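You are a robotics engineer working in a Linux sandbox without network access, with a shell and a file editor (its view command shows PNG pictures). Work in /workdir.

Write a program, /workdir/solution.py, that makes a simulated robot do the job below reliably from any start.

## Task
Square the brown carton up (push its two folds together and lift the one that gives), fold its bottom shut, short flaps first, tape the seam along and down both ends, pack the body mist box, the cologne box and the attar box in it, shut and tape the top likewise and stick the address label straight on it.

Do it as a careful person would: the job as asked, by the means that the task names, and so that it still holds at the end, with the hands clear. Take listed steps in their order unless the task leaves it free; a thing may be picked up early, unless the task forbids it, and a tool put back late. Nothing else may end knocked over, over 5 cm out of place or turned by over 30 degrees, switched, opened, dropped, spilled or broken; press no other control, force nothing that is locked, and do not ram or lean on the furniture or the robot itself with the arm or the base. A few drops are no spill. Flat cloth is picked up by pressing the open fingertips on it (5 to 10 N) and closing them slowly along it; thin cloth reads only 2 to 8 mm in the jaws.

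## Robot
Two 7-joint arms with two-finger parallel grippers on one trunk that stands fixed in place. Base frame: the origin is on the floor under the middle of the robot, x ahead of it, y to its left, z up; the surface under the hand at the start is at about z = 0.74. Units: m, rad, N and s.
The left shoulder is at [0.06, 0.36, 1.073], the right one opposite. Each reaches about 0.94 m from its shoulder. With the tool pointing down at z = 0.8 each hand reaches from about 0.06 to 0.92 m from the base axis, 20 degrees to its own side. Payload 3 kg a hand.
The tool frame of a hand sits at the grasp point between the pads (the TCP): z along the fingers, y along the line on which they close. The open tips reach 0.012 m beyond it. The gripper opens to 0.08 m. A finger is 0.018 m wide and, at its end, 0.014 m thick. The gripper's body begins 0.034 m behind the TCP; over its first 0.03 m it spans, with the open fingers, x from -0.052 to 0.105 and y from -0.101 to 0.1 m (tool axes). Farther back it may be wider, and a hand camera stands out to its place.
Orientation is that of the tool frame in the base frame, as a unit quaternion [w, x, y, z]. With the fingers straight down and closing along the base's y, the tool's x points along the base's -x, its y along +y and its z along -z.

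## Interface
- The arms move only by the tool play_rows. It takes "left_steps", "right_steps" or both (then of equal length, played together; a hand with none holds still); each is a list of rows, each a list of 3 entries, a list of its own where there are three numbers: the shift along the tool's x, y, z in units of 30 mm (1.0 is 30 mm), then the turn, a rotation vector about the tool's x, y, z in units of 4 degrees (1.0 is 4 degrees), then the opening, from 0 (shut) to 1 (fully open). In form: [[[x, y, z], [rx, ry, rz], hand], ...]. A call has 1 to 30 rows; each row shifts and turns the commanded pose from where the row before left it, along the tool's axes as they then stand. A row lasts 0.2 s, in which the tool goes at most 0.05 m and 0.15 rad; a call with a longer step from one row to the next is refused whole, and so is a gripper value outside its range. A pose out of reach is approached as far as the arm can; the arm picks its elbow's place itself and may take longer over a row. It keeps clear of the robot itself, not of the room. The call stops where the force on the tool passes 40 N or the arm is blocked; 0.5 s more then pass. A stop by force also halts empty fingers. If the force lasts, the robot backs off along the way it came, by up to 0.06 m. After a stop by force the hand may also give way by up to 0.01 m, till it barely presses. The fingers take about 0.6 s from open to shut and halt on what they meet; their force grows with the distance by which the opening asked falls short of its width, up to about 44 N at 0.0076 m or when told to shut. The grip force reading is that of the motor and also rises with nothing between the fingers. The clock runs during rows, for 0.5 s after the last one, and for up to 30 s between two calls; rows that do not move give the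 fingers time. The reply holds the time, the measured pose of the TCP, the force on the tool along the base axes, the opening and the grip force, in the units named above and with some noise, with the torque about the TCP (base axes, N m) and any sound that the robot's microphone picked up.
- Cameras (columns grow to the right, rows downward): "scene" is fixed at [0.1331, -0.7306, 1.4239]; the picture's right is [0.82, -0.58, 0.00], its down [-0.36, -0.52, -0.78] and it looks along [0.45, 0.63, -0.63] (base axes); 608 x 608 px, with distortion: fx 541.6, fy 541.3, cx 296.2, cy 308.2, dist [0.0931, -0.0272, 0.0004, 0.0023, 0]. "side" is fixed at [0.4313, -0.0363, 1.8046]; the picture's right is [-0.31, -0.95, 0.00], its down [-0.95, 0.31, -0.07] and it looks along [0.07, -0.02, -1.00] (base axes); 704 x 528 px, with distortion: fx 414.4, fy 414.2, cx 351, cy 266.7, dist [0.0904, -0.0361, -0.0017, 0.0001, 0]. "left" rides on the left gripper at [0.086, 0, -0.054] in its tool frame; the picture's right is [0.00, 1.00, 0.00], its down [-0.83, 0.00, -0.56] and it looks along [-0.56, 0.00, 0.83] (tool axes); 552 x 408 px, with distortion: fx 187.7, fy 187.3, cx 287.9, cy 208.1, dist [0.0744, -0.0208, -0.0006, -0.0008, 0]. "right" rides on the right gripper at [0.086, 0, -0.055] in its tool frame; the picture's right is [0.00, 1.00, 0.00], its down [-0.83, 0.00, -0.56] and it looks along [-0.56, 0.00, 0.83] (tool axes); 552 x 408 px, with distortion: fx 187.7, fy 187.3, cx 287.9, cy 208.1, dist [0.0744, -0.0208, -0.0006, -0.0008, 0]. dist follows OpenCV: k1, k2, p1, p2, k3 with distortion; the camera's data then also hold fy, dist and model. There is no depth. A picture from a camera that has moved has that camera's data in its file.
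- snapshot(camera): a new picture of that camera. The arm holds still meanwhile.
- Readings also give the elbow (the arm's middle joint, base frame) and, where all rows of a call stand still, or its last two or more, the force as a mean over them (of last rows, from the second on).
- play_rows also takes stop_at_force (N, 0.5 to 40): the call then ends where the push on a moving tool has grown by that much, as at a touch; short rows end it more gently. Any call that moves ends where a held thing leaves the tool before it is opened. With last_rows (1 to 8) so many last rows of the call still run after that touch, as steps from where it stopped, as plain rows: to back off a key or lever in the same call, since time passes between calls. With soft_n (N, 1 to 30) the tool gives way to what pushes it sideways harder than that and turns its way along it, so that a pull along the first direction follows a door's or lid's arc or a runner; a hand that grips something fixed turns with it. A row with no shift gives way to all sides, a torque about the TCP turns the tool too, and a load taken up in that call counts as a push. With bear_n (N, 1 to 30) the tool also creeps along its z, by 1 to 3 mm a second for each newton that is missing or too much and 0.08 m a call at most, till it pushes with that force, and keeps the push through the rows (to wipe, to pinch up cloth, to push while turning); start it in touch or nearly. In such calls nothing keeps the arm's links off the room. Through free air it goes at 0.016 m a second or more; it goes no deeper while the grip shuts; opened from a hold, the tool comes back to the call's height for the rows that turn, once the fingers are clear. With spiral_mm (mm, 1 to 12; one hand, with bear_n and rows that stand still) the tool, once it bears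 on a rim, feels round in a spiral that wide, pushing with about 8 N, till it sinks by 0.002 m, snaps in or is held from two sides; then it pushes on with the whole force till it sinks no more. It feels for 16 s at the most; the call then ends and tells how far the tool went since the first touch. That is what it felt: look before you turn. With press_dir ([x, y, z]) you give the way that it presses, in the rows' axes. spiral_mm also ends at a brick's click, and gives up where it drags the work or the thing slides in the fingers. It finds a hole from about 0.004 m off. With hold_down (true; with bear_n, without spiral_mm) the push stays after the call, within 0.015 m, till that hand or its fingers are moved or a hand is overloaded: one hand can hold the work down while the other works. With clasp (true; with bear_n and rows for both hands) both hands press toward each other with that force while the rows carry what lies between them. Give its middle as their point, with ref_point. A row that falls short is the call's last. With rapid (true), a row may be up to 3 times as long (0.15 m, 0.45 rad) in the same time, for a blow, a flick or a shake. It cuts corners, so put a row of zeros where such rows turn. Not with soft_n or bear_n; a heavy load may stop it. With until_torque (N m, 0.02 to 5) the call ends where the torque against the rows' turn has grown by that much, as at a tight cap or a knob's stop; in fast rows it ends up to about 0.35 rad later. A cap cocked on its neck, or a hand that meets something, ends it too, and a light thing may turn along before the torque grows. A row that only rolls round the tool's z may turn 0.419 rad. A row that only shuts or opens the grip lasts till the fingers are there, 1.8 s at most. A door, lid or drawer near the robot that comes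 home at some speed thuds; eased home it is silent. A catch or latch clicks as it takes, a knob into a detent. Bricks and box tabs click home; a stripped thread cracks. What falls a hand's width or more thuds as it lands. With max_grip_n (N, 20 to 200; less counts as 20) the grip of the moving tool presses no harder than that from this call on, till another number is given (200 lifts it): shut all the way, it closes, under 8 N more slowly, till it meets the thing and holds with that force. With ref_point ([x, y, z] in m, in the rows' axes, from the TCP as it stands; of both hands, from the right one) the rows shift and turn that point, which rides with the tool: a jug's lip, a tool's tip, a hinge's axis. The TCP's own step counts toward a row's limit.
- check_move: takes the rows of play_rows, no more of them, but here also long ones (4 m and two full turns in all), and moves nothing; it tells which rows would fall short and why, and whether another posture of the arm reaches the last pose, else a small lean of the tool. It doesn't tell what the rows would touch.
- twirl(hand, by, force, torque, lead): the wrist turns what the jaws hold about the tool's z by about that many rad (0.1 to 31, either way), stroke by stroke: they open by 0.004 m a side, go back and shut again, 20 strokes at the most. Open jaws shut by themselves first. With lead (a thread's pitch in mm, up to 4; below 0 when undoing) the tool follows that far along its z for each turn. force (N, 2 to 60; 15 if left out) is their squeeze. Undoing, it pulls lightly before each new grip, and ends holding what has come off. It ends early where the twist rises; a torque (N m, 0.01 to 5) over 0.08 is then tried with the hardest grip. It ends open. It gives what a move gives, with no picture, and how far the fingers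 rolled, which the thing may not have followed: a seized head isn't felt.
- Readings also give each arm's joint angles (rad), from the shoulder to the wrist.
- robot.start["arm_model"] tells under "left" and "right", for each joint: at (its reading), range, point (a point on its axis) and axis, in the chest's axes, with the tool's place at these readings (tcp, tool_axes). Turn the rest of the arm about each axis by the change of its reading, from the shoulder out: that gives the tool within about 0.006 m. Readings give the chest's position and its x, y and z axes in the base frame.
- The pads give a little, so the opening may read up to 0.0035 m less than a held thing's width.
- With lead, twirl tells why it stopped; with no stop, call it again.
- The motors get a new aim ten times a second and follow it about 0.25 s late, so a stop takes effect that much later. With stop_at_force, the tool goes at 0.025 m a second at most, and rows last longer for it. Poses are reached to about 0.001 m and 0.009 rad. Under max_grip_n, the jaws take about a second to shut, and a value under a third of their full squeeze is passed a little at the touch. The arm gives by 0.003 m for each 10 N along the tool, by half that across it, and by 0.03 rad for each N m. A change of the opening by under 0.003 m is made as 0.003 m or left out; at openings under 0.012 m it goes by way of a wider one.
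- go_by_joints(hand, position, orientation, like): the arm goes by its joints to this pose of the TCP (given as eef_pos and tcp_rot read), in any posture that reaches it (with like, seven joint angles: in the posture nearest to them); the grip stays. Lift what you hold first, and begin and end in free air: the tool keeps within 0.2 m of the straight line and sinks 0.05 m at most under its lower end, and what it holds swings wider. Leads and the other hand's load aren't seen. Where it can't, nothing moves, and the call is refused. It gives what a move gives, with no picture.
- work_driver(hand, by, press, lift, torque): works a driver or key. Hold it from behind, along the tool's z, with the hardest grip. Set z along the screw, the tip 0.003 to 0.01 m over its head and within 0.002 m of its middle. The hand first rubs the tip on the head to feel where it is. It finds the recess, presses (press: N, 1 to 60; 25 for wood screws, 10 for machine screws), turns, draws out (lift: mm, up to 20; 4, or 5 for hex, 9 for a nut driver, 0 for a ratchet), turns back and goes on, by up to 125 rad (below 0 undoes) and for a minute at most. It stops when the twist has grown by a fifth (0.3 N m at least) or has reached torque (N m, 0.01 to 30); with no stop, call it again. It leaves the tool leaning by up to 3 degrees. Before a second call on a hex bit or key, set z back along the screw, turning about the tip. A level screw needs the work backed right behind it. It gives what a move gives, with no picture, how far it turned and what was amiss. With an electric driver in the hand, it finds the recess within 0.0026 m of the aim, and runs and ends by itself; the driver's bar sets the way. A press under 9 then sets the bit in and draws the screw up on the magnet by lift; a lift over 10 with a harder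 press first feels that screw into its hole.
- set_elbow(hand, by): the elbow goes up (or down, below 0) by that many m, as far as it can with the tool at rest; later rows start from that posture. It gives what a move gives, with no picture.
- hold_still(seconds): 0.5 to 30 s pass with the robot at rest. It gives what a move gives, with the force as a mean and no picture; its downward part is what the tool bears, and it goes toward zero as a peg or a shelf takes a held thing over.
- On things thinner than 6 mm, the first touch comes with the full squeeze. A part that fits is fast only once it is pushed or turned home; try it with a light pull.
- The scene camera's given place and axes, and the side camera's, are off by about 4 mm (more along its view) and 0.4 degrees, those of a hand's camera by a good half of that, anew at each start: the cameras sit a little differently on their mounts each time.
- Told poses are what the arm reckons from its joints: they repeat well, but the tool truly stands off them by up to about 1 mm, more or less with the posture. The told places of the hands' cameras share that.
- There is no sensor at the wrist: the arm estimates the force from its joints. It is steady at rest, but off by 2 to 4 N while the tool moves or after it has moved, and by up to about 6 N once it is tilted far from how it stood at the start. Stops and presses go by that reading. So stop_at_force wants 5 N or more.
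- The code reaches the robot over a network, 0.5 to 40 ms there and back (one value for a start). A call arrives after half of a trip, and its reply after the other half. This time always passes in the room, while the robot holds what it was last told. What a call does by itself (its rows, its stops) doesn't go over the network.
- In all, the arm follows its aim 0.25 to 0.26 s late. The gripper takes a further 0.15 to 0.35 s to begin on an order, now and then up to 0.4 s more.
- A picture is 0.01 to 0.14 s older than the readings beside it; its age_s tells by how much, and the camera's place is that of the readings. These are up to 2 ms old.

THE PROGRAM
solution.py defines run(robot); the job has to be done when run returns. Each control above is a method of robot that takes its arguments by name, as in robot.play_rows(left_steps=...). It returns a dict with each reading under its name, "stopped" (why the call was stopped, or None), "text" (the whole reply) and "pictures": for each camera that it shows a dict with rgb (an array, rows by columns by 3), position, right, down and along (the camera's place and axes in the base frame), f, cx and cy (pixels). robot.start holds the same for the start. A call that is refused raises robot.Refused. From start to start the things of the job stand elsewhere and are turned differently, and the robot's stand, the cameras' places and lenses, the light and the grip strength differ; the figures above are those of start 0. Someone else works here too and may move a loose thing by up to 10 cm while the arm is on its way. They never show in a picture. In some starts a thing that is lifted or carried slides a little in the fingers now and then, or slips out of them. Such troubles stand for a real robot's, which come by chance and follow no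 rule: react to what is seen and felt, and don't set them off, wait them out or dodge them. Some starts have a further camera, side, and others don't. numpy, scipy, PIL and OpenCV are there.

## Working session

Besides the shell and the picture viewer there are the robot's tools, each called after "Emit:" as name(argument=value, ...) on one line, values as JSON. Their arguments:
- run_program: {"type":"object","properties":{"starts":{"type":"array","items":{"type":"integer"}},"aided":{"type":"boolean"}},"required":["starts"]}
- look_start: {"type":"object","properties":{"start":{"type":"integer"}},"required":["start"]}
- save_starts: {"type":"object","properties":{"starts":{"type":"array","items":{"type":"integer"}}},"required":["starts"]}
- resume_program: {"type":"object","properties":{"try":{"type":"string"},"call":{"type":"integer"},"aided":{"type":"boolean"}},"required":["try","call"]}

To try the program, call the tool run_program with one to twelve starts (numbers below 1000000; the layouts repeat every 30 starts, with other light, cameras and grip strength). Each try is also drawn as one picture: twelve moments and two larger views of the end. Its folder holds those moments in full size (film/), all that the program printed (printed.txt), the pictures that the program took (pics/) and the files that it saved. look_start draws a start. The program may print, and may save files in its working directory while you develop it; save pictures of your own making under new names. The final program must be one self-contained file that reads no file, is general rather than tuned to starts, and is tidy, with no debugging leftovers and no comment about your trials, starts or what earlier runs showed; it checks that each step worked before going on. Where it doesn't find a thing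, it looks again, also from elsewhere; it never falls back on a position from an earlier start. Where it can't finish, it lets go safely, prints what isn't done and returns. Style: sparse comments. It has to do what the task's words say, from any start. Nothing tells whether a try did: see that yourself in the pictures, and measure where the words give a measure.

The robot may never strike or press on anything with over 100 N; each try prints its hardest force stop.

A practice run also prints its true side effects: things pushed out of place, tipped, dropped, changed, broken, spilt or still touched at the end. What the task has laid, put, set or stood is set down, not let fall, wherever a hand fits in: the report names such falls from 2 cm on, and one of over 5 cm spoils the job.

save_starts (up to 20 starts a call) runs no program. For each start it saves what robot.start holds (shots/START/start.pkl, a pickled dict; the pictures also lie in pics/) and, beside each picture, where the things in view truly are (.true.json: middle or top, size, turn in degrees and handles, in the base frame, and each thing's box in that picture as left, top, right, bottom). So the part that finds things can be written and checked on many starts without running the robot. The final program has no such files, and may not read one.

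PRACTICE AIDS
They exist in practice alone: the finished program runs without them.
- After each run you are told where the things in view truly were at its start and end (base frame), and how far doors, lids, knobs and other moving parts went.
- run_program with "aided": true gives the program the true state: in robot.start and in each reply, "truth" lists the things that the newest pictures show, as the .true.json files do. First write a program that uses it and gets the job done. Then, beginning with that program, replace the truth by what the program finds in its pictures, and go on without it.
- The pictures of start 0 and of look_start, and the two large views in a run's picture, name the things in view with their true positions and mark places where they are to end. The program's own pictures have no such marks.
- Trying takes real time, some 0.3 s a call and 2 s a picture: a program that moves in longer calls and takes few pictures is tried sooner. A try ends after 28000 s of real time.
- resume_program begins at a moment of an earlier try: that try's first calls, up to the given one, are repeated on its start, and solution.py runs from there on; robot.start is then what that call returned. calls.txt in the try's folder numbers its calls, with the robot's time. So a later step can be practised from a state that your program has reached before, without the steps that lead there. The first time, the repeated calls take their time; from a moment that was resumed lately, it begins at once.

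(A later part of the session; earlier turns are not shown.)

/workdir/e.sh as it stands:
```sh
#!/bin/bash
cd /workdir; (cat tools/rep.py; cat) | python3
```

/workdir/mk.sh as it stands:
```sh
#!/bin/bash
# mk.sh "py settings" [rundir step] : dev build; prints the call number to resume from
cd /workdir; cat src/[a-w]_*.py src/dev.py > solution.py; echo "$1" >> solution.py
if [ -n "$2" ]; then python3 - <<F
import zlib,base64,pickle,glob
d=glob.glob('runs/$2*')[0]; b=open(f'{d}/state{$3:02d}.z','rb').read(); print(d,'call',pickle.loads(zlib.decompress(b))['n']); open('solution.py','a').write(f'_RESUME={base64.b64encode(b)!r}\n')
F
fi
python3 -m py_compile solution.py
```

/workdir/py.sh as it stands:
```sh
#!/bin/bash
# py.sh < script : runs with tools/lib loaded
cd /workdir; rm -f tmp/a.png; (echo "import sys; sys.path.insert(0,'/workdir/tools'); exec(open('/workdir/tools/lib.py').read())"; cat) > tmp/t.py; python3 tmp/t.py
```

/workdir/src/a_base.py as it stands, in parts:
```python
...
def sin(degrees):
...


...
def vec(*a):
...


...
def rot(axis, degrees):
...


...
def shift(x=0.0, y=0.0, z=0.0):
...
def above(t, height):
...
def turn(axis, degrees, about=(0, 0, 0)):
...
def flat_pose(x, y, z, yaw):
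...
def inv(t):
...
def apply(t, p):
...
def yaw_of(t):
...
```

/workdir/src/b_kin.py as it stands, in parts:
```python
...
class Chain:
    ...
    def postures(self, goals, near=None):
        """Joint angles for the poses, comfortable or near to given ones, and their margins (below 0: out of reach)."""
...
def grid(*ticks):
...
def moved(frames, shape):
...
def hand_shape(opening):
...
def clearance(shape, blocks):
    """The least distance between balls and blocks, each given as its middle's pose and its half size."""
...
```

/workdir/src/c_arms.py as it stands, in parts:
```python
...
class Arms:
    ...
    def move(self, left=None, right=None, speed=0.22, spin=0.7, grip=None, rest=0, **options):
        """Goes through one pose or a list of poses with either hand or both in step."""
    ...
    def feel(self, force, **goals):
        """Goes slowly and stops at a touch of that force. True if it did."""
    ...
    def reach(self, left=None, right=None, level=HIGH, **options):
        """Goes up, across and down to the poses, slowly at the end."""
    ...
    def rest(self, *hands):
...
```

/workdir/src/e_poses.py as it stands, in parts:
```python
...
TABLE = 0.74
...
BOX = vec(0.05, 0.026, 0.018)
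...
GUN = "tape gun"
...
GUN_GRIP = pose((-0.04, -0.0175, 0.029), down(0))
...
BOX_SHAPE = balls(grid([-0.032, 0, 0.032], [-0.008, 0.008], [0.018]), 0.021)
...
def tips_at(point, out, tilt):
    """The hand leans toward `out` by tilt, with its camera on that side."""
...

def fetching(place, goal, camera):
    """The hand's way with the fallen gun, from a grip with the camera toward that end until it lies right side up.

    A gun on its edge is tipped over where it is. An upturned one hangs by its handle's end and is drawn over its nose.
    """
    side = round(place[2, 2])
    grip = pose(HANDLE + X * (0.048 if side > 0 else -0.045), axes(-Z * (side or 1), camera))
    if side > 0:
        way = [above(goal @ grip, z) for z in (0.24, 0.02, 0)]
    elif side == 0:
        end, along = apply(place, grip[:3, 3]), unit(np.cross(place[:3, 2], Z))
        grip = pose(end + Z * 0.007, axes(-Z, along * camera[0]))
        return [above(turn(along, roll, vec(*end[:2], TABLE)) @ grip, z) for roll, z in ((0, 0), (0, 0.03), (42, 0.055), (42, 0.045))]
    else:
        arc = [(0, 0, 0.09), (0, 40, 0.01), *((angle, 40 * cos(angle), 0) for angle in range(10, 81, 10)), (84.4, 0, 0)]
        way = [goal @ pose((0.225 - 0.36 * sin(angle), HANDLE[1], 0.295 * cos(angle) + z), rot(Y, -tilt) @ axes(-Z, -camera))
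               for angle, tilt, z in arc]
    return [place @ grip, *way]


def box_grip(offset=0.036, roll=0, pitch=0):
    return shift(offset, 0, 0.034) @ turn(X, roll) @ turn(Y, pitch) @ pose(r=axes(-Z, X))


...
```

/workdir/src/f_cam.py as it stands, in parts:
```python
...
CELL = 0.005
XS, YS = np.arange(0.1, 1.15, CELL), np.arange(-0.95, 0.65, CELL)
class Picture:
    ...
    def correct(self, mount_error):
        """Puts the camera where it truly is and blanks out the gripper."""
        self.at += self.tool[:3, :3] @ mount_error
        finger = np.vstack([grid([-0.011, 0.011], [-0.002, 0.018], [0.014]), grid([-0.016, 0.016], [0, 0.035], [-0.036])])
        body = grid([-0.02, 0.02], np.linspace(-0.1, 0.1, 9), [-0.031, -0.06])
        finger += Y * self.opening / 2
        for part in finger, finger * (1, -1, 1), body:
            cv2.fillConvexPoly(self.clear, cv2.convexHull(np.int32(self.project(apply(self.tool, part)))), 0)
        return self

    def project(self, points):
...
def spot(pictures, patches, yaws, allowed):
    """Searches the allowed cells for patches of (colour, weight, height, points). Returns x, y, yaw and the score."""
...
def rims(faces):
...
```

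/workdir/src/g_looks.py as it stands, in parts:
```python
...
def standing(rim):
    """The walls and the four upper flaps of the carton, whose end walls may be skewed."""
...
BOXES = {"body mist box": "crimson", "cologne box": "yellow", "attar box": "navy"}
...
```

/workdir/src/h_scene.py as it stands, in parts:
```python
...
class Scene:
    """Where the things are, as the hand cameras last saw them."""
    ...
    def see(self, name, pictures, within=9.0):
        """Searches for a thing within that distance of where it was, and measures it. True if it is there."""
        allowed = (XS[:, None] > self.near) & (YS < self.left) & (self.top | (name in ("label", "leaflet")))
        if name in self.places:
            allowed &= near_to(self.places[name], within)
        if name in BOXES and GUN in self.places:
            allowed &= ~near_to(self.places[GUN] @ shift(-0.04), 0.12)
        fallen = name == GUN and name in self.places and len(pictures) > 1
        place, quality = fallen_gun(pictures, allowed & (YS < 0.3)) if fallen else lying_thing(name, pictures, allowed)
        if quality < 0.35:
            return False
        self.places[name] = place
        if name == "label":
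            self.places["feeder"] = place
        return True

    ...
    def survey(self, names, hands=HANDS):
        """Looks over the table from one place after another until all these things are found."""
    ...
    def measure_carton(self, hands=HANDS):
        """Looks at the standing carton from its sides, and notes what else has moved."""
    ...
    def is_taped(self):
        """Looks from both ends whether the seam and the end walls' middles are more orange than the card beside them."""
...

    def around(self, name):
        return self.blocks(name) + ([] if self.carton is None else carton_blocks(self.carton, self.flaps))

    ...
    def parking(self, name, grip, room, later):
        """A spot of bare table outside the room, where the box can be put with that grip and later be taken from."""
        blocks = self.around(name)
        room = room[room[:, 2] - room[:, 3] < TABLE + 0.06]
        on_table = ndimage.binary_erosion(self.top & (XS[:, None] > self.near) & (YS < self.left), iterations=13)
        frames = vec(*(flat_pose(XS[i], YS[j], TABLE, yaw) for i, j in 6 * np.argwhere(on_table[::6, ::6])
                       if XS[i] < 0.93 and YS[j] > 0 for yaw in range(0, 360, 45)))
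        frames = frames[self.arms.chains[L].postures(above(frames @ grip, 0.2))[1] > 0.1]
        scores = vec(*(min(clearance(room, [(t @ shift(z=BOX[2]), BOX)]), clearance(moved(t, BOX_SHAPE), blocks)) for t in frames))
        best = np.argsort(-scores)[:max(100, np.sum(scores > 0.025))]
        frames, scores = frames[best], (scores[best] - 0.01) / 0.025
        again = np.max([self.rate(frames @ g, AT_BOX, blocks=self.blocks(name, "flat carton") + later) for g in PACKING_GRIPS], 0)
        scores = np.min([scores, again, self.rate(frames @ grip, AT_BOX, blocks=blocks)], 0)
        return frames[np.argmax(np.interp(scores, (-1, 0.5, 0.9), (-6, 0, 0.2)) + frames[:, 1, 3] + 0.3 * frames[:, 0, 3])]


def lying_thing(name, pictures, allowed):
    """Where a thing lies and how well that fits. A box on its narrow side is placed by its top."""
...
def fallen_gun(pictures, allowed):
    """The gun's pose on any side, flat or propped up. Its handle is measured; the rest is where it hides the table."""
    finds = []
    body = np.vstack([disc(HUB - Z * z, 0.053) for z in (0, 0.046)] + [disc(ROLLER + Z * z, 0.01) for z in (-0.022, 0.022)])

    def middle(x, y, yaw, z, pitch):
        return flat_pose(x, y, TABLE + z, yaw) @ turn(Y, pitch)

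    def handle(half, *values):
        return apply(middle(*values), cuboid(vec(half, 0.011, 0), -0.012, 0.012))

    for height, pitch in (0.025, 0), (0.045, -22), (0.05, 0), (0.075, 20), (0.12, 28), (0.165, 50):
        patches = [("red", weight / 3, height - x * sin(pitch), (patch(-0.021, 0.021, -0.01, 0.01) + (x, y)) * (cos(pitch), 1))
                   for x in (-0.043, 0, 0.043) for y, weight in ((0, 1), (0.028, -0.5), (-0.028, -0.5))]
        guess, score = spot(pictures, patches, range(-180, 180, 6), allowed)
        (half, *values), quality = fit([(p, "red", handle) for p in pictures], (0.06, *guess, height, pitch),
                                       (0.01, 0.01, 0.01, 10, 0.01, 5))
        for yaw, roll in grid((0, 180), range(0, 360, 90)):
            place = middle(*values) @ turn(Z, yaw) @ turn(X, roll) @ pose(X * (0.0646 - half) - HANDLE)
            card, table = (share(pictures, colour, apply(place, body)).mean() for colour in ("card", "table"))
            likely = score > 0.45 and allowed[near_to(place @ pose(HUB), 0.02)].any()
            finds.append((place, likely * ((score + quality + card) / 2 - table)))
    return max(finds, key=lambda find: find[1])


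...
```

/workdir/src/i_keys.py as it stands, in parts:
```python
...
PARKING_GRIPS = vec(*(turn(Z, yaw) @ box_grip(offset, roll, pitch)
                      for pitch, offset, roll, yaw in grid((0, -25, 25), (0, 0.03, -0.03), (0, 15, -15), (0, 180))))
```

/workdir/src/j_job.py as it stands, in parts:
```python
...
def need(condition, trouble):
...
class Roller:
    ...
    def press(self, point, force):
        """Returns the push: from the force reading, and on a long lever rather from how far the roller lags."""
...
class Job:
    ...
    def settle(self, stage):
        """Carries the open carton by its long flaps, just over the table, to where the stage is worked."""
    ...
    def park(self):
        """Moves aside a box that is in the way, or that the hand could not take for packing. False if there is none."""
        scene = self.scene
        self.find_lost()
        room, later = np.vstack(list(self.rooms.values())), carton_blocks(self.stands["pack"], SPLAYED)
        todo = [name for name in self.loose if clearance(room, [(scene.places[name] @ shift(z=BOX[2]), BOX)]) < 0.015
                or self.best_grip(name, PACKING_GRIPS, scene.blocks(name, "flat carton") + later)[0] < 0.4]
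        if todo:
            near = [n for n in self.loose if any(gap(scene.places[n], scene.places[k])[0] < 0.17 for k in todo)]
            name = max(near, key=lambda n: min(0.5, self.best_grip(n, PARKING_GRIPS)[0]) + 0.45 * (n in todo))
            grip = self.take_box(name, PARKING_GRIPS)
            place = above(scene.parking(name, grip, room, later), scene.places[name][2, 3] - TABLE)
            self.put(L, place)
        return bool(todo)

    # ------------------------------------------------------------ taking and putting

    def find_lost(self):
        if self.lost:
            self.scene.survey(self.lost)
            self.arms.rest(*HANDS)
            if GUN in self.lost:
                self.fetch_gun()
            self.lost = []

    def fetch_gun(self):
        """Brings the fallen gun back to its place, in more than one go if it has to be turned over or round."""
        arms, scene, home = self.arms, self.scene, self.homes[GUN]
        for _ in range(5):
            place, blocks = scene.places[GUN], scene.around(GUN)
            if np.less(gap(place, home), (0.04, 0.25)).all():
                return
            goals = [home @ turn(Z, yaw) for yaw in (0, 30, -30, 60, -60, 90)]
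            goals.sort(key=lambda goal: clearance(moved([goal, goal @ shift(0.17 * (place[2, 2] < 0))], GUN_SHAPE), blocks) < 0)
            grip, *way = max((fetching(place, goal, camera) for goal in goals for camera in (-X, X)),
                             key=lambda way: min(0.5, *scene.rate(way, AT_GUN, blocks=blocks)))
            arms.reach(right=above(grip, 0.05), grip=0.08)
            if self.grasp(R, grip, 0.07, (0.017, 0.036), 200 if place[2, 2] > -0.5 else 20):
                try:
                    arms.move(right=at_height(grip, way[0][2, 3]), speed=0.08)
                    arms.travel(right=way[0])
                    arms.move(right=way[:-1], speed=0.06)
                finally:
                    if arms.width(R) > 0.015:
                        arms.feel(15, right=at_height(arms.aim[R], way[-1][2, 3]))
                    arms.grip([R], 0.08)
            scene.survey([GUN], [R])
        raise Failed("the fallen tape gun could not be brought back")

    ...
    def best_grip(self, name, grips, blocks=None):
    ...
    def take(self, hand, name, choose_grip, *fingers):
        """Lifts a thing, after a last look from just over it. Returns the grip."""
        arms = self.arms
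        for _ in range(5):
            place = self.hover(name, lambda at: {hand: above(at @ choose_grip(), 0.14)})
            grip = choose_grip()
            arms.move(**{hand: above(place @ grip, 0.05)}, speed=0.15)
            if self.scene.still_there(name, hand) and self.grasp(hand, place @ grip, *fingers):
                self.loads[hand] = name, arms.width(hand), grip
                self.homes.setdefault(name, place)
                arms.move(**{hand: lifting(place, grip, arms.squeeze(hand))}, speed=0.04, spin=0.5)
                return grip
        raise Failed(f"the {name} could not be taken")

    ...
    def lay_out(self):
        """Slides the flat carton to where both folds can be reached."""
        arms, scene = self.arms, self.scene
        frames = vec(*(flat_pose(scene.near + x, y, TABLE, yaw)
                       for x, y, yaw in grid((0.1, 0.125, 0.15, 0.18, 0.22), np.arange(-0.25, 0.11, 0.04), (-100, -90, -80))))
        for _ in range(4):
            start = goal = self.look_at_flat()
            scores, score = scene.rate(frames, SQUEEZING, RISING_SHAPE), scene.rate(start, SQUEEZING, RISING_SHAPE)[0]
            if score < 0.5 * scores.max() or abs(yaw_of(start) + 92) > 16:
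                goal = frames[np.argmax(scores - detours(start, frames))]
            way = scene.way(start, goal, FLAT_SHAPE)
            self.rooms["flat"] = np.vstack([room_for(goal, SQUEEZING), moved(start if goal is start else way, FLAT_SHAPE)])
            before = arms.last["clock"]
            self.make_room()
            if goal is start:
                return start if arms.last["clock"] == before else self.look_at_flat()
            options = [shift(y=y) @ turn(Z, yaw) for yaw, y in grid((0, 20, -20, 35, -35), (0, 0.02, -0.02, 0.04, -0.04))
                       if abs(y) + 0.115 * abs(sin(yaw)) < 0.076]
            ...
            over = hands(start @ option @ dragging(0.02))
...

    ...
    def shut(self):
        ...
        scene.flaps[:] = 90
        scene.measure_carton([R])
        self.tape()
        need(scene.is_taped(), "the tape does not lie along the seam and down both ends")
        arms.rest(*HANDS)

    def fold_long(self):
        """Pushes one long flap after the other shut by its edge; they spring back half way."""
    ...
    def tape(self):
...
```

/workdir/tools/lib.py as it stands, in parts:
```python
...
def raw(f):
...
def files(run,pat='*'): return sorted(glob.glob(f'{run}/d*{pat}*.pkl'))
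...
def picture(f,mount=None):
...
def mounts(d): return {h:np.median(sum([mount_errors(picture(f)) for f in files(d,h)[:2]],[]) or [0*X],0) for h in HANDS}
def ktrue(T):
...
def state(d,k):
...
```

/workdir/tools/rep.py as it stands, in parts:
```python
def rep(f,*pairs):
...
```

```bash
cd /workdir && ./e.sh <<'E'
rep('f_cam.py','''        for part in finger, finger * (1, -1, 1), body:
            cv2.fillConvexPoly(self.clear, cv2.convexHull(np.int32(self.project(apply(self.tool, part)))), 0)
        return self
''','''        return self.blank(apply(self.tool, part) for part in (finger, finger * (1, -1, 1), body))

    def blank(self, parts):
        for points in parts:
            cv2.fillConvexPoly(self.clear, cv2.convexHull(np.int32(self.project(points)).reshape(-1, 2)), 0)
        return self
''')
rep('h_scene.py','''        fallen = name == GUN and''','''        if name in BOXES and self.carton is not None:
            faces = standing(self.carton[2, 3])(*self.carton[:2, 3], yaw_of(self.carton), self.skew, *self.flaps)
            pictures = [picture.blank(rims(faces)) for picture in pictures]
        fallen = name == GUN and''',
'''        guess, score = spot(pictures, patches, range(-180, 180, 6), allowed)
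''','''        guess, score = spot(pictures, patches, range(-180, 180, 6), ndimage.binary_dilation(allowed, iterations=20))
''',
'''    def around(self, name):
        return self.blocks(name) +''','''    def on_table(self, points):
        inner = ndimage.binary_erosion(self.top & (XS[:, None] > self.near) & (YS < self.left), iterations=13)
        return ndimage.map_coordinates(inner, np.transpose((points - vec(XS[0], YS[0])) / CELL), order=0)

    def around(self, *names):
        return self.blocks(*names) +''',
'''        on_table = ndimage.binary_erosion(self.top & (XS[:, None] > self.near) & (YS < self.left), iterations=13)
        frames = vec(*(flat_pose(XS[i], YS[j], TABLE, yaw) for i, j in 6 * np.argwhere(on_table[::6, ::6])
                       if XS[i] < 0.93 and YS[j] > 0 for yaw in range(0, 360, 45)))
''','''        spots = grid(np.arange(0.25, 0.93, 0.03), np.arange(0.01, self.left, 0.03))
        frames = vec(*(flat_pose(x, y, TABLE, yaw) for x, y in spots[self.on_table(spots)] for yaw in range(0, 360, 45)))
''')
rep('e_poses.py','''def fetching(place, goal, camera):''','''def fetching(place, goal, camera, lean):''',
'''    if side > 0:
        way = [above(goal @ grip, z)''','''    if side > 0:
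        grip = above(grip, 0.02 * sin(lean)) @ turn(Y, lean)
        way = [above(goal @ grip, z)''',
'''def box_grip(''','''def drawing(place, out):
    """The hand's way as it draws a box toward `out`."""
    return vec(*(tips_at(apply(place, Z * (2 * BOX[2] + 0.01)) + out * by, out, 35) for by in (0.005, 0.05, 0.1)))


def box_grip(''')
rep('j_job.py','''        if todo:
            near = [n''','''        stuck = [name for name in todo if self.best_grip(name, PARKING_GRIPS, scene.around(*BOXES))[0] < -0.3]
        if stuck:
            self.draw_out(stuck[0])
        elif todo:
            near = [n''',
'''        return bool(todo)
''','''        return bool(todo)

    def draw_out(self, name):
        """Slides a box, with the fingertips on its top, to where the hand has room to take it."""
        arms, scene = self.arms, self.scene
        place, blocks = scene.places[name], scene.around(*BOXES)

        def merit(way):
            end = way[-1] @ inv(way[0]) @ place
            room = clearance(moved(way, hand_shape(0.015)), scene.around(name)) + clearance(moved(end, BOX_SHAPE), blocks)
            return room + min(0, arms.chains[L].postures(way)[1].min()) + scene.on_table(end[None, :2, 3])[0]

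        way = max((drawing(place, rot(Z, yaw)[:, 0]) for yaw in range(0, 360, 15)), key=merit)
        arms.reach(above(way[-1], 0.02), grip=0.015)
        self.lost.append(name)
        need(not arms.feel(10, left=way[0]), f"the hand cannot get at the {name}")
        depth = arms.press({L: way[0]}, {L: -Z}, 6, 0.0004, first=0.004)[L]
        arms.move(above(way[-1], -depth), speed=0.04)

''',
'''(fetching(place, goal, camera) for goal in goals for camera in (-X, X)),''',
'''(fetching(place, goal, camera, lean) for goal in goals for lean in (0, 22) for camera in (-X, X)),''',
'''        arms, scene = self.arms, self.scene
        self.settle("top" if self.upright else "bottom")
        if scene.flaps[2:].min() < 40:
            self.fold_long()
            scene.measure_carton()
        arms.rest(R)
''','''        arms, scene = self.arms, self.scene
        self.settle("top" if self.upright else "bottom")
        if scene.flaps[2:].min() < 40:
            self.fold_long()
            scene.measure_carton()
        if scene.flaps[2:].min() < 75 or not scene.is_taped():
            self.hold_seam()
            self.tape()
            need(scene.is_taped(), "the tape does not lie along the seam and down both ends")
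        arms.rest(*HANDS)

    def hold_seam(self):
        arms, scene = self.arms, self.scene
        arms.rest(R)
''',
'''        scene.measure_carton([R])
        self.tape()
        need(scene.is_taped(), "the tape does not lie along the seam and down both ends")
        arms.rest(*HANDS)
''','''        scene.measure_carton([R])
''',
'''        if self.lost:
            self.scene.survey(self.lost)''','''        if self.lost:
            if self.scene.carton is not None and GUN not in self.lost:
                self.scene.measure_carton()
            self.scene.survey(self.lost)''')
E
./py.sh <<'E'
print(apply(GUN_GRIP@turn(Y,22),[(0.1,0,-0.05),(-0.02,0,-0.034),(-0.052,0,-0.045)]))
d='/workdir/runs/064_start71'; m=mounts(d)
fs=files(d,'survey.find_lost')[-8:]
ps=[picture(f,m) for f in fs]
P,q=fallen_gun(ps,(XS[:,None]>0.28)&(YS<0.3)&(XS[:,None]<0.95)); print(P[:3,3],yaw_of(P),P[2,2],q,raw(fs[-1])['truth']['red tape gun'])
d='/workdir/runs/064_start89'; m=mounts(d); st=state(d,6)
sc=Scene(None); sc.__dict__.update(st['scene'])
fs=files(d,'survey.find_lost')[:8]
print(sc.carton[:2,3],yaw_of(sc.carton),sc.flaps, ktrue(raw(fs[-1])['truth']))
for n in 2,4,6,8:
    ps=[picture(f,m) for f in fs[:n]]
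    print(n,sc.see('body mist box',ps),sc.places['body mist box'][:3,3],yaw_of(sc.places['body mist box']), lying_thing('body mist box',ps,(XS[:,None]>0.28)&(YS<0.4)&(XS[:,None]<0.95))[1])
E
```

```text
[[-0.114  -0.0175  0.1128]
 [-0.0087 -0.0175  0.053 ]
 [ 0.0251 -0.0175  0.0512]]
[ 0.3368 -0.2831  0.7391] -5.528624656596821 0.9997579257823683 0.9283190107229435 {'name': 'red tape gun', 'centre': [0.335, -0.281, 0.769], 'size': [0.307, 0.125, 0.058], 'yaw': -4.0, 'tilt': 0, 'foot_top_z': [0.74, 0.798], 'handles': [[0.24, -0.291, 0.769]]}
[0.5302 0.0641] -148.06328867010728 [-50.9832 -51.9695 -41.7677 -40.1966] (array([[-0.866 ,  0.5   ,  0.    ,  0.5269],
       [-0.5   , -0.866 ,  0.    ,  0.0586],
       [ 0.    ,  0.    ,  1.    ,  0.84  ],
       [ 0.    ,  0.    ,  0.    ,  1.    ]]), -0.7000000000000028, [-50.8, -51.5, -40.7, -39.4])
2 True [ 0.6089 -0.603   0.74  ] 30.730089840893932 0.31125827814569534
4 True [0.6848 0.1515 0.756 ] -49.751802480086575 0.9390681003584229
6 True [0.6848 0.1513 0.756 ] -49.84128843359344 0.9225181598062954
8 True [0.6848 0.1514 0.756 ] -49.79056334369048 0.86892177589852
```

```bash
cd /workdir && ./e.sh <<'E'
rep('h_scene.py','shift(-0.04), 0.12)','shift(-0.04), 0.2)')
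rep('j_job.py','''            arms.move(**{hand: above(place @ grip, 0.05)}, speed=0.15)''','''            arms.reach(**{hand: above(place @ grip, 0.05)}, level=arms.aim[hand][2, 3])''')
E
cat tools/dry.py; cat ds.sh; OMP_NUM_THREADS=1 python3 tools/dry.py 26 | cut -c1-200
```

```text
# kinematic dry run of the whole job: python3 tools/dry.py [-v] layouts...
import re,sys; sys.path.insert(0,'/workdir/tools'); exec(open('/workdir/tools/lib.py').read())
def _grid(xs,ys,zs): return np.array(np.meshgrid(xs,ys,zs)).reshape(3,-1).T
def _sph(p,r): p=np.atleast_2d(p); return np.column_stack([p,np.full(len(p),r)])
_HAND={'body':np.vstack([_sph(_grid([-.01,.01],np.linspace(-.09,.09,19),[-.044]),.01),_sph(_grid([-.004,.004],np.linspace(-.081,.081,11),[-.06,-.075,-.09]),.02)]),
 'rear':_sph(_grid([-.03,-.046],[-.016,0,.016],[-.051,-.063,-.076]),.006),
 'cam':np.vstack([_sph((.096,0,-.068),.02)]),
 'neck':np.vstack([_sph(np.linspace((0,0,-.14),(0,0,-.215),5),.047),_sph([(-.042,.042,-.128),(-.042,-.042,-.128)],.026)])}
_GUN=np.vstack([_sph(np.linspace((-.14,-.0175,.029),(-.03,-.0175,.029),8),.015),
  _sph(np.array([(.0365+.045*math.cos(t),.0075+.045*math.sin(t),z) for t in np.linspace(0,6.28,20) for z in (.01,.029,.048)]),.01),
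  _sph(np.array([(x,-.0505,z) for x in (.1363,.12,.1,.08,.06,.04,0.02) for z in (.01,.029,.048)]),.01),_sph([(.13,-.026,z) for z in (.002,.029,.056)],.002)])
def fwd(c,q):
    turns=Rotation.from_rotvec(c.axes*(q-c.at)[:,None]).as_matrix(); r,p=np.eye(3),np.zeros(3); P,D=np.empty((7,3)),np.empty((7,3))
    for i in range(7):
        P[i],D[i]=r@c.points[i]+p,r@c.axes[i]; r=r@turns[i]; p=P[i]-r@c.points[i]
    return pose(p,r)@c.tool,P,D
def follow(c,goal,q,steps=40):
    q=np.array(q,float)
    for k in range(steps):
        t,P,D=fwd(c,q); e=np.append(goal[:3,3]-t[:3,3],t[:3,:3]@turn_between(t,goal))
        if np.linalg.norm(e)<3e-4: return q
        J=np.vstack([np.cross(D,t[:3,3]-P).T,D.T]); st=J.T@np.linalg.solve(J@J.T+1e-5*np.eye(6),e)
        stuck=((q<=c.low)&(st<0))|((q>=c.high)&(st>0))
        if stuck.any(): J=J*~stuck; st=J.T@np.linalg.solve(J@J.T+1e-5*np.eye(6),e)
        q=np.clip(q+st/max(1,np.abs(st).max()/0.3),c.low,c.high)
class Dry:
    class Refused(Exception): pass
    def __init__(s,n):
        st=pickle.load(open(f'/workdir/shots/{n}/start.pkl','rb')); s.st=st
        s.ch={h:Chain(st['arm_model'][h],vec(*st['chest position'])) for h in (L,R)}
        s.q={h:np.array(st[h+'_joint angles']) for h in (L,R)}; s.w={h:st[h+'_grip_width'] for h in (L,R)}
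        s.T={h:pose(st[h+'_eef_pos'],Rotation.from_quat(np.roll(st[h+'_tcp_rot'],-1)).as_matrix()) for h in (L,R)}
        s.n=0; s.clock=0; s.worst={}; s.job=None; s.pics=0; s.jumps=0
        s.start=dict(st); s.start.update(s.reply())
    def tag(s):
        f=sys._getframe(); out=[]
        while f:
            o=f.f_locals.get('self')
            if isinstance(o,(Job,Roller,Scene)) and f.f_code.co_name not in('attempt',): out.append(f.f_code.co_name+(':'+str(f.f_lineno-J0) if isinstance(o,Job) and not any(':' in x for x in out) else ''))
            f=f.f_back
        return f'{s.step}.'+'<'.join(out[:2])
    def boxes(s):
        sc=s.job.scene; out={'pole':[(shift(-0.168,0,1.3),vec(.03,.03,.6))],'table':[(shift(sc.near+.8,0,.64),vec(.8,1,.1))]}
        for n,p in sc.places.items():
            if n in BULK and not(n=='tape gun' and R in s.job.loads): out[n.split()[0]]=[(p@m,h) for m,h in BULK[n]]
        if sc.carton is not None and s.step!=4:
            K=sc.carton; b=[]
            for o,a in zip(SIDES,sc.flaps):
                F=K@pose(on_flap(o,0,0),axes(Z,o)); w=0.17-abs(o@INNER)
                b+=[(F@shift(0.002,0,-0.085),vec(.002,w,.085))]
                if not s.flaps_move: b+=[(F@turn(Y,-a)@shift(0.002,0,0.035),vec(.002,w,.035))]
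            out['K']=b
        return out
    def parts(s,h):
        t,p,ax=fwd(s.ch[h],s.q[h]); T=s.T[h]; mv=lambda S,T=T: np.column_stack([apply(T,S[:,:3]),S[:,3]])
        out={k:mv(v) for k,v in _HAND.items()}; y=s.w[h]/2+.007
        out['finger']=mv(_sph(_grid([-.002,.002],[-y,y],[.005,-.005,-.015,-.025]),.007))
        e=p[4]+ax[4]*np.dot(p[3]-p[4],ax[4])
        out['wrist']=np.vstack([_sph([p[5],p[5]+.07*ax[5]],.055)])
        out['fore']=np.vstack([_sph(np.linspace(e,p[5],8),.06),_sph([p[3]+.05*ax[3],p[3]-.05*ax[3]],.065)])
        out['base']=np.vstack([_sph(np.linspace(p[1],p[2],6),.065),_sph([p[1]+.06*ax[1],p[1]-.06*ax[1]],.065),_sph(np.linspace(p[1],p[1]-.33*Z,7),.07)])
        if h==R and R in s.job.loads: out['GUN']=mv(_GUN,T@inv(GUN_GRIP))
        return out
    def check(s,w,moving,boxes):
        P={h:s.parts(h) for h in (L,R)}
        def note(k,d):
            if d<w.get(k,9): w[k]=d
        l=[s.ch[h].links(s.q[h][None])[0] for h in HANDS]; D=cdist(*l); D[:4,:4]=1; note('ARMS',D.min()-GIRTH)
        for h in moving:
            m=np.minimum(s.q[h]-s.ch[h].low,s.ch[h].high-s.q[h]); note(f'{h[0]}.q{m.argmin()+1}',m.min()/5)
            names=np.concatenate([[k]*len(S) for k,S in P[h].items() if k!='base']); A=np.vstack([S for k,S in P[h].items() if k!='base'])
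            for b,bl in boxes.items():
                for F,half in bl:
                    q=np.abs(apply(inv(F),A[:,:3]))-half; d=np.linalg.norm(np.maximum(q,0),axis=1)+np.minimum(q.max(1),0)-A[:,3]
                    if b in s.touch: d[names=='finger']=1
                    if b in s.touch and b in('table','K'): d[names=='GUN']=1
                    note(f'{h[0]}.{names[d.argmin()]}-{b}',d.min()+0.004)
            o=P[L if h==R else R]; n2=np.concatenate([[k]*len(S) for k,S in o.items()]); B=np.vstack(list(o.values()))
            d=cdist(A[:,:3],B[:,:3])-A[:,3:]-B[:,3]; i,j=np.unravel_index(d.argmin(),d.shape); note(f'{h[0]}.{names[i]}~{n2[j]}',d[i,j])
            B=P[h]['base']; d=(cdist(A[:,:3],B[:,:3])-A[:,3:]-B[:,3]).min(1); d[names=='fore']=1; note(f'{h[0]}.{names[d.argmin()]}-own',d.min())
    def reply(s,stopped=None):
        r={'clock':round(s.clock,1),'stopped':stopped,'text':'','pictures':{}}
        for h in (L,R):
            r.update({h+'_eef_pos':s.T[h][:3,3].round(5).tolist(),h+'_tcp_rot':np.roll(Rotation.from_matrix(s.T[h][:3,:3]).as_quat(),1).tolist(),h+'_wrist_force':[0,0,0],h+'_finger_force':20,h+'_grip_width':s.w[h],h+'_joint angles':s.q[h].tolist()})
        return r
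    def play_rows(s,**kw):
        hs=[h for h in (L,R) if h+'_steps' in kw]; w={}; n=len(kw[hs[0]+'_steps']); acc=0; tag=s.tag()
        s.flaps_move=any(k in tag for k in('fold_','splay:','hold'))and 'measure' not in tag
        s.touch={'table','K','flat'} if not any(k in tag for k in('measure','hover','survey')) else set()
        if 'take' in tag or 'put' in tag: s.touch|={'tape','body','cologne','attar'}
        if 'stick' in tag: s.touch|={'feeder'}
        boxes=s.boxes()
        if tag.split('.')[1].startswith('settle'): boxes.pop('K')
        for i in range(n):
            for h in hs:
                r=kw[h+'_steps'][i]; T=s.T[h]@pose(np.array(r[0])*0.03,Rotation.from_rotvec(np.radians(np.array(r[1])*4)).as_matrix()); s.w[h]=r[2]*0.08
                g=gap(T,s.T[h]); acc+=g[0]+g[1]*0.2
                if g[0]>0.05 or g[1]>0.15: w['TOOLONG']=-1
                q=follow(s.ch[h],T,s.q[h]); s.T[h]=T
                if q is None: w[h[0]+'.REACH']=-1
                else: s.q[h]=q
            if os.environ.get('TR') and re.search(os.environ['TR'],tag) and (i%int(os.environ.get('EV',4))==0 or i==n-1): print(tag,i,*[f'{h[0]} {s.T[h][:3,3].round(2)} {s.q[h].round(2)}'+(f' easy {s.ch[h].postures(s.T[h])[0][0].round(1)}' if os.environ.get('EZ') else '') for h in hs if h[0] in os.environ.get('H','lr')])
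            if acc>0.02 or i==n-1: s.check(w,hs,boxes); acc=0
        s.clock+=0.2*n+0.5; s.n+=1
        for k,d in w.items():
            if d<0.008: s.worst.setdefault(tag,{})[k]=min(d,s.worst.get(tag,{}).get(k,9))
        return s.reply()
    def go_by_joints(s,hand,position,orientation,like):
        q=follow(s.ch[hand],s.T[hand],like)
        if q is None: raise s.Refused()
        d=gap(fwd(s.ch[hand],(q+s.q[hand])/2)[0],s.T[hand])[0]
        if d>0.025: s.worst.setdefault(s.tag(),{})[hand[0]+'.JUMP']=-d
        s.q[hand]=q; s.n+=1; s.jumps+=1; s.clock+=1.7; return s.reply()
    def hold_still(s,seconds): s.clock+=seconds; s.n+=1; return s.reply()
from scipy.spatial.distance import cdist
J0=sum(len(open(f).read().split('\n'))-1 for f in sorted(glob.glob('/workdir/src/[a-i]_*.py')))
exec(open('/workdir/tools/stubs.py').read())
LAY=pickle.load(open('/workdir/tmp/layouts.pkl','rb'))
fmt=lambda K:f'({K[0,3]:.2f},{K[1,3]:.2f},{wrap(yaw_of(K)+130)-130:.0f})'
def dry(n,upto=99):
    global LAYOUT
    LAYOUT=LAY[n]; d=Dry(n); job=Job(d); d.job=job; t=time.time(); out=[]
    for d.step,(name,step) in enumerate(job.steps()[:upto]):
        try: step()
        except Failed as e: out.append(f'  FAILED {name} {e}'); break
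    out.insert(0,f'== {n} near {job.scene.near:.2f} t={d.clock:.0f} calls={d.n} pics={d.pics} jumps={d.jumps} cpu={time.time()-t:.0f} '+' '.join(k[0]+fmt(v)+f'{job.scene.rate(v,*STAGES[k][2:])[0]:.1f}' for k,v in job.stands.items()))
    for tag,w in [(t,{k:v for k,v in w.items() if v<0.002 or not re.search('rear~|l.body-K|q4',k)}) for t,w in d.worst.items()]:
        if w: out.append('  '+tag+' '+' '.join(f'{k}={v*5:.2f}' if '.q' in k else k if v==-1 else f'{k}={v*1000:.0f}' for k,v in sorted(w.items(),key=lambda e:e[1])[:3]))
    return '\n'.join(out)
if __name__=='__main__':
    import multiprocessing as mp
    a=[int(x) for x in sys.argv[1:]] or sorted(LAY); up=int(os.environ.get('UPTO',99))
    with mp.Pool(2) as p:
        for r in p.starmap(dry,[(n,up) for n in a],1): print(r)
#!/bin/bash
awk '/^==/{h=$2; next} {print h, $0}' /workdir/tmp/dry.txt | grep -vE " l.body-K=2$| ..q4=0.0.$" | cut -c1-120
== 26 near 0.53 t=1186 calls=705 pics=82 jumps=28 cpu=35 b(0.65,-0.00,-112)-1.0 e(0.65,-0.00,-112)1.0 p(0.64,-0.06,-120)-0.6 t(0.65,0.09,-200)-0.1 t(0.64,-0.06,-81)1.0
  3.fold_long:511<shut r.REACH
  3.fold_long:512<shut r.REACH
  3.fold_long:513<shut r.REACH
  3.fold_long:516<shut r.REACH
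  3.fold_long:518<shut r.REACH
  3.measure_carton<shut:485 r.REACH
  3.tape:535<shut r.REACH r.GUN~neck=-54 r.GUN~wrist=-53
  3.hop<roll_tape:550 r.REACH ARMS=-24
  3._rpress<<genexpr> r.REACH ARMS=-24
  3._rpress<roll r.REACH ARMS=-24
  3.hop<roll_tape:553 r.REACH ARMS=-24
  3.roll_tape:555<tape ARMS=-23
  3.roll_tape:556<tape ARMS=-4
  3.tape:543<shut r.REACH
  3.carry:353<put r.REACH
  5.splay:596 ARMS=-8 l.neck~wrist=5 r.wrist~neck=5
  5.splay:597 ARMS=-5
  5.splay:595 ARMS=-2
  6.is_packed<pack:618 l.REACH
  7.hover:293<take l.REACH
  7.is_packed<pack:618 l.REACH
  8.hover:293<take l.REACH
  8.is_packed<pack:618 l.REACH
  9.measure_carton<fold_short:452 l.REACH
  9.raise_long:476<fold_short ARMS=-9 l.neck~wrist=7 r.wrist~neck=7
  10.is_taped<_taped l.fore~neck=-53 r.neck~fore=-53 ARMS=-46
  10.shut:490 l.fore~neck=-53 r.neck~fore=-53 ARMS=-46
  11.take_label:628<stick_label r.REACH
  11.take_label:629<stick_label r.REACH
  11.take_label:630<stick_label r.REACH
  11.take_label:631<stick_label r.REACH
  11.lay_label:647<stick_label r.q2=0.03
  11.lay_label:651<stick_label r.q2=0.03
  11.lay_label:652<stick_label r.q2=0.00
  11.lay_label:655<stick_label r.q2=0.01
  11.lay_label:656<stick_label r.q2=0.02
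  11.lay_label:663<stick_label r.JUMP=-52
```

```bash
cd /workdir && nproc && cat tools/stubs.py tools/maps.py; OMP_NUM_THREADS=1 timeout 570 python3 tools/dry.py $(seq 0 14) > tmp/dry.txt; ./ds.sh | grep -vE "JUMP=-[0-9]+$|ARMS=[4-8]$"
```

```text
2
def need(c,t): pass
def _shoot(self,*hands): self.arms.robot.pics+=len(hands); return [None]*len(hands)
def _table(self,p): b=np.uint8(LAYOUT['bare']); self.near,self.left,self.top=LAYOUT['near'],LAYOUT['left'],cv2.fillConvexPoly(b,cv2.convexHull(cv2.findNonZero(b)),1)>0
def _see(self,name,pictures,within=9):
    if name not in self.places: self.places[name]=LAYOUT['places'][name]
    if name=='label': self.places['feeder']=self.places[name]
    return True
Scene.shoot,Scene.see_table,Scene.see=_shoot,_table,_see
Scene.see_carton=lambda self,p: True
def _press(self,starts,towards,force,give,reach=0.012,first=0.0):
    d=first+force*give; self.move(**starts,speed=0.05); self.move(**{h:pose(towards[h]*d)@starts[h] for h in starts},speed=0.015,rest=4); return {h:d for h in starts}
Arms.press=_press
Job.check_load=lambda *a: None
def _hold(self,start,force): self.arms.move(above(start,-0.003),speed=0.02,rest=12)
Job.hold=_hold
def _rpress(self,p,force):
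    self.point=p; self.arms.move(right=self.hand(p,force),speed=0.03,spin=0.25,rest=2); self.arms.heard='rip'+'snap'*(p==CUTTING[2]); return force
Roller.press=_rpress
Scene.still_there=lambda self,n,*h: True
_share=share; share=lambda *a: np.ones(3)
def _taped(self,_f=Scene.is_taped):
    try: _f(self)
    except AttributeError: return True
Scene.is_taped=_taped
def _label(self,frame,_f=Scene.see_label):
    try: _f(self,frame)
    except AttributeError: pass
    self.nl=getattr(self,'nl',0)+1; return None if self.nl==1 else pose()
Scene.see_label=_label
def _grip(self,hands,opening,force=200,_g=Arms.grip):
    w=sys._getframe(1).f_locals.get('widths'); _g(self,hands,w[1]-0.005 if w else opening,force)
Arms.grip=_grip
Job.attempt=lambda self,step: step()

Scene.between_hands=lambda self,f: True
exec(open('/workdir/tools/lib.py').read())
class Rb: start=pickle.load(open('/workdir/shots/0/start.pkl','rb'))
sc=Scene(Arms(Rb))
def show(keys,rim,yaws,xs=(0.36,0.41,0.46,0.52,0.64),ys=np.arange(-0.26,0.17,0.06)):
    print('  yaw '+''.join(f'x={x:<8}' for x in xs),' y',ys[[0,-1]])
    F=vec(*(flat_pose(x,y,rim,a) for a in yaws for x in xs for y in ys)); S=sc.rate(F,keys).reshape(len(yaws),len(xs),-1)
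    for a,s in zip(yaws,S): print(f'{a:5d} '+'  '.join(''.join('.' if v<=0 else '#' if v>=1 else str(int(v*10)) for v in r) for r in s))
if __name__=='__main__':
    for st in sys.argv[1:]:
        print(st); rim,keys,_=STAGES[st]; show(keys,rim,{'erect':range(-156,-90,12),'turned':range(-108,-30,12),'pack':range(-156,-50,12)}.get(st,range(-204,-100,12)))
def why(keys,K):
    for i,key in enumerate(keys):
        out=[]; lk=[]
        for h,(t,_) in key.items():
            c=sc.arms.chains[h]; q,m=c.postures(K@t); mm=np.minimum(q-c.low,c.high-q)[0]; lk.append(c.links(q)[0])
            if m[0]<0.25: out.append(f'{h[0]}.q{mm.argmin()+1}={q[0,mm.argmin()]:.2f}({m[0]:.2f})')
        if len(lk)==2:
            d=np.linalg.norm(lk[0][:,None]-lk[1][None],axis=2); d[:4,:4]=1
            if d.min()-GIRTH<0.025: out.append(f'apart{tuple(map(int,np.unravel_index(d.argmin(),d.shape)))}={(d.min()-GIRTH)*1000:.0f}')
        if out: print(f' [{i}]',*out,end='')
    print()
12   1.squeeze:412<erect r.cam-tape=8
```

```bash
cd /workdir && OMP_NUM_THREADS=1 timeout 570 python3 tools/dry.py $(seq 15 25) 27 28 29 > tmp/dry.txt; ./ds.sh | grep -vE "JUMP=-[0-9]+$|ARMS=[4-8]$"; grep -c == tmp/dry.txt; cp -r src bak/src_066; ./mk.sh "_FAILS=8; _PEEK=(3,8,11)"
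```

```text
14
```

Emit:
run_program(starts=[71,89,40,41,42,43,44,45,46,47], aided=true)

```text
start 71: the program ran to its end; ended at 1030 s after 596 calls; force stops 0; side effects: none; picture: runs/066_start71/film.png
truly, at the start (base frame, m): brown carton middle [0.421, -0.121, 0.742], turned -95.0 degrees; body mist box middle [0.349, 0.096, 0.758], turned 69.0 degrees; brown carton inside top [0.377, -0.117, 0.813], turned -95.0 degrees; cologne box middle [0.524, 0.059, 0.758], turned 87.0 degrees; attar box middle [0.379, 0.224, 0.758], turned 108.0 degrees; address label middle [0.638, 0.04, 0.815], turned -90.0 degrees; brown carton back top flap middle [0.494, -0.268, 0.751], turned to 0.0 degrees (shut 90.0, open 0.0); brown carton front top flap middle [0.507, -0.129, 0.742], turned to 0.0 degrees (shut 90.0, open 0.0); carton leaflet middle [0.889, -0.28, 0.873], turned -90.0 degrees; label feeder middle [0.681, 0.04, 0.777], turned -90.0 degrees; brown carton left top flap middle [0.506, -0.099, 0.748], turned to 0.0 degrees (shut 90.0, open 0.0); brown carton back wall middle [0.408, -0.26, 0.751], turned to 178.0 degrees (shut 90.0, open 0.0); red tape gun middle [0.504, -0.506, 0.769], turned 10.0 degrees; brown carton left wall middle [0.424, -0.091, 0.748], turned to 2.0 degrees (shut 90.0, open 0.0); brown carton back bottom flap middle [0.322, -0.252, 0.751], turned to 0.0 degrees (shut 90.0, open 0.0); brown carton front bottom flap middle [0.335, -0.113, 0.742], turned to 0.0 degrees (shut 90.0, open 0.0)
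truly, at the end (base frame, m): brown carton middle [0.487, 0.102, 0.792], turned -179.0 degrees; body mist box middle [0.429, 0.182, 0.765], turned 178.0 degrees; brown carton inside top [0.485, 0.174, 0.748], turned -179.0 degrees; cologne box middle [0.54, 0.182, 0.765], turned -174.0 degrees; attar box middle [0.484, 0.186, 0.761], turned 2.0 degrees; address label middle [0.638, 0.04, 0.815], turned -90.0 degrees; brown carton back top flap middle [0.484, 0.217, 0.865], turned to 53.0 degrees (shut 90.0, open 0.0); brown carton front top flap middle [0.486, 0.13, 0.865], turned to 53.0 degrees (shut 90.0, open 0.0); brown carton right top flap middle [0.419, 0.172, 0.841], turned to 87.0 degrees (shut 90.0, open 0.0); brown carton left top flap middle [0.552, 0.175, 0.841], turned to 87.0 degrees (shut 90.0, open 0.0); brown carton back wall middle [0.484, 0.245, 0.792], turned to 90.1 degrees (shut 90.0, open 0.0); brown carton right wall middle [0.384, 0.171, 0.792], turned to 89.9 degrees (shut 90.0, open 0.0); brown carton left wall middle [0.587, 0.176, 0.792], turned to 89.9 degrees (shut 90.0, open 0.0); red tape gun middle [0.507, -0.504, 0.769], turned 9.0 degrees; brown carton back bottom flap middle [0.485, 0.21, 0.742], turned to 90.0 degrees (shut 90.0, open 0.0); brown carton left bottom flap middle [0.552, 0.175, 0.745], turned to 89.7 degrees (shut 90.0, open 0.0)
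truly, parts that move: brown carton back top flap turns from 90 (shut) to 0 (open) degrees: 0 at the start, -79.2 to 90.3 on the way, 53 at the end; brown carton front top flap turns from 90 (shut) to 0 (open) degrees: 0 at the start, -77.7 to 90.3 on the way, 53 at the end; brown carton left top flap turns from 90 (shut) to 0 (open) degrees: 0 at the start, -96.6 to 140.7 on the way, 87 at the end; brown carton back wall turns from 90 (shut) to 0 (open) degrees: 178 at the start, 45 to 178 on the way, 90.1 at the end; brown carton left wall turns from 90 (shut) to 0 (open) degrees: 2 at the start, 2 to 135 on the way, 89.9 at the end; brown carton back bottom flap turns from 90 (shut) to 0 (open) degrees: 0 at the start, -1.5 to 90.4 on the way, 90 at the end; brown carton front bottom flap turns from 90 (shut) to 0 (open) degrees: 0 at the start, -1.5 to 90.4 on the way, 90 at the end; brown carton right wall turns from 90 (shut) to 0 (open) degrees: 2 at the start, 2 to 135 on the way, 89.9 at the end
Stopped at 10 shutting and taping the top the hand did not come down on the flaps

start 89: the program ran to its end; ended at 1047 s after 602 calls; force stops 0; side effects: none; picture: runs/066_start89/film.png
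truly, at the start (base frame, m): brown carton middle [0.495, -0.19, 0.742], turned -90.0 degrees; body mist box middle [0.433, -0.021, 0.758], turned 74.0 degrees; brown carton inside top [0.45, -0.19, 0.813], turned -90.0 degrees; cologne box middle [0.574, -0.021, 0.758], turned 149.0 degrees; attar box middle [0.436, 0.154, 0.758], turned 40.0 degrees; address label middle [0.688, -0.06, 0.815], turned -90.0 degrees; brown carton back wall middle [0.495, -0.33, 0.751], turned to 178.0 degrees (shut 90.0, open 0.0); brown carton back top flap middle [0.581, -0.33, 0.751], turned to 0.0 degrees (shut 90.0, open 0.0); brown carton right wall middle [0.495, -0.36, 0.744], turned to 2.0 degrees (shut 90.0, open 0.0); brown carton right top flap middle [0.577, -0.36, 0.744], turned to -0.0 degrees (shut 90.0, open 0.0); brown carton back bottom flap middle [0.409, -0.33, 0.751], turned to 0.0 degrees (shut 90.0, open 0.0); brown carton right bottom flap middle [0.412, -0.36, 0.744], turned to -0.0 degrees (shut 90.0, open 0.0); label feeder middle [0.731, -0.06, 0.777], turned -90.0 degrees; brown carton front top flap middle [0.581, -0.19, 0.742], turned to 0.0 degrees (shut 90.0, open 0.0); red tape gun middle [0.554, -0.606, 0.769], turned 10.0 degrees; brown carton left wall middle [0.495, -0.16, 0.748], turned to 2.0 degrees (shut 90.0, open 0.0)
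truly, at the end (base frame, m): brown carton middle [0.528, 0.01, 0.792], turned 179.0 degrees; body mist box middle [0.477, 0.088, 0.765], turned -4.0 degrees; brown carton inside top [0.53, 0.082, 0.748], turned 179.0 degrees; cologne box middle [0.587, 0.086, 0.765], turned -178.0 degrees; attar box middle [0.533, 0.091, 0.761], turned 180.0 degrees; address label middle [0.53, 0.047, 0.845], turned -93.0 degrees; brown carton back top flap middle [0.532, 0.118, 0.843], turned to 90.3 degrees (shut 90.0, open 0.0); brown carton back wall middle [0.533, 0.154, 0.792], turned to 89.5 degrees (shut 90.0, open 0.0); brown carton right top flap middle [0.465, 0.084, 0.839], turned to 90.0 degrees (shut 90.0, open 0.0); brown carton left top flap middle [0.597, 0.081, 0.839], turned to 90.0 degrees (shut 90.0, open 0.0); brown carton front top flap middle [0.529, 0.046, 0.843], turned to 90.3 degrees (shut 90.0, open 0.0); brown carton right wall middle [0.429, 0.085, 0.792], turned to 90.5 degrees (shut 90.0, open 0.0); brown carton back bottom flap middle [0.532, 0.118, 0.742], turned to 90.0 degrees (shut 90.0, open 0.0); brown carton left wall middle [0.633, 0.08, 0.792], turned to 90.5 degrees (shut 90.0, open 0.0); red tape gun middle [0.569, -0.606, 0.769], turned 8.0 degrees; brown carton left bottom flap middle [0.597, 0.081, 0.745], turned to 89.7 degrees (shut 90.0, open 0.0)
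truly, parts that move: brown carton back wall turns from 90 (shut) to 0 (open) degrees: 178 at the start, 45 to 178 on the way, 89.5 at the end; brown carton back top flap turns from 90 (shut) to 0 (open) degrees: 0 at the start, -78.5 to 90.3 on the way, 90.3 at the end; brown carton right wall turns from 90 (shut) to 0 (open) degrees: 2 at the start, 2 to 135 on the way, 90.5 at the end; brown carton right top flap turns from 90 (shut) to 0 (open) degrees: -0 at the start, -97.6 to 133.7 on the way, 90 at the end; brown carton back bottom flap turns from 90 (shut) to 0 (open) degrees: 0 at the start, -1.4 to 90.3 on the way, 90 at the end; brown carton right bottom flap turns from 90 (shut) to 0 (open) degrees: -0 at the start, -0 to 156.3 on the way, 89.8 at the end; brown carton front top flap turns from 90 (shut) to 0 (open) degrees: 0 at the start, -79.2 to 90.3 on the way, 90.3 at the end; brown carton left wall turns from 90 (shut) to 0 (open) degrees: 2 at the start, 2 to 135 on the way, 90.5 at the end

start 40: the program ran to its end; ended at 1151 s after 615 calls; force stops 0; side effects: body mist box was let fall 2 cm into its place; picture: runs/066_start40/film.png
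truly, at the start (base frame, m): brown carton middle [0.408, -0.158, 0.742], turned -75.0 degrees; body mist box middle [0.408, -0.001, 0.758], turned -92.0 degrees; brown carton inside top [0.365, -0.17, 0.813], turned -75.0 degrees; cologne box middle [0.586, 0.098, 0.758], turned 40.0 degrees; attar box middle [0.429, 0.108, 0.758], turned -41.0 degrees; address label middle [0.638, -0.062, 0.815], turned -102.0 degrees; brown carton back top flap middle [0.528, -0.27, 0.751], turned to 0.0 degrees (shut 90.0, open 0.0); brown carton back wall middle [0.445, -0.293, 0.751], turned to 178.0 degrees (shut 90.0, open 0.0); brown carton front top flap middle [0.492, -0.135, 0.742], turned to 0.0 degrees (shut 90.0, open 0.0); carton leaflet middle [0.88, -0.363, 0.873], turned -95.0 degrees; label feeder middle [0.681, -0.07, 0.777], turned -102.0 degrees; brown carton left top flap middle [0.48, -0.107, 0.748], turned to 0.0 degrees (shut 90.0, open 0.0); brown carton back bottom flap middle [0.362, -0.315, 0.751], turned to 0.0 degrees (shut 90.0, open 0.0); red tape gun middle [0.534, -0.572, 0.769], turned -10.0 degrees; brown carton left wall middle [0.4, -0.129, 0.748], turned to 2.0 degrees (shut 90.0, open 0.0); brown carton front bottom flap middle [0.325, -0.18, 0.742], turned to 0.0 degrees (shut 90.0, open 0.0)
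truly, at the end (base frame, m): brown carton middle [0.484, 0.021, 0.792], turned -165.0 degrees; body mist box middle [0.41, 0.084, 0.765], turned -167.0 degrees; brown carton inside top [0.466, 0.09, 0.748], turned -165.0 degrees; cologne box middle [0.519, 0.112, 0.765], turned -158.0 degrees; attar box middle [0.461, 0.1, 0.761], turned 14.0 degrees; address label middle [0.473, 0.059, 0.845], turned -75.0 degrees; brown carton back top flap middle [0.457, 0.125, 0.843], turned to 90.3 degrees (shut 90.0, open 0.0); brown carton left top flap middle [0.53, 0.108, 0.839], turned to 90.0 degrees (shut 90.0, open 0.0); brown carton back wall middle [0.447, 0.16, 0.792], turned to 89.8 degrees (shut 90.0, open 0.0); brown carton right top flap middle [0.402, 0.073, 0.839], turned to 90.0 degrees (shut 90.0, open 0.0); brown carton front top flap middle [0.475, 0.055, 0.843], turned to 90.3 degrees (shut 90.0, open 0.0); brown carton left wall middle [0.564, 0.117, 0.792], turned to 90.2 degrees (shut 90.0, open 0.0); brown carton back bottom flap middle [0.457, 0.125, 0.742], turned to 90.0 degrees (shut 90.0, open 0.0); red tape gun middle [0.538, -0.573, 0.769], turned -11.0 degrees; brown carton left bottom flap middle [0.53, 0.108, 0.745], turned to 89.7 degrees (shut 90.0, open 0.0); brown carton right wall middle [0.368, 0.064, 0.792], turned to 90.2 degrees (shut 90.0, open 0.0)
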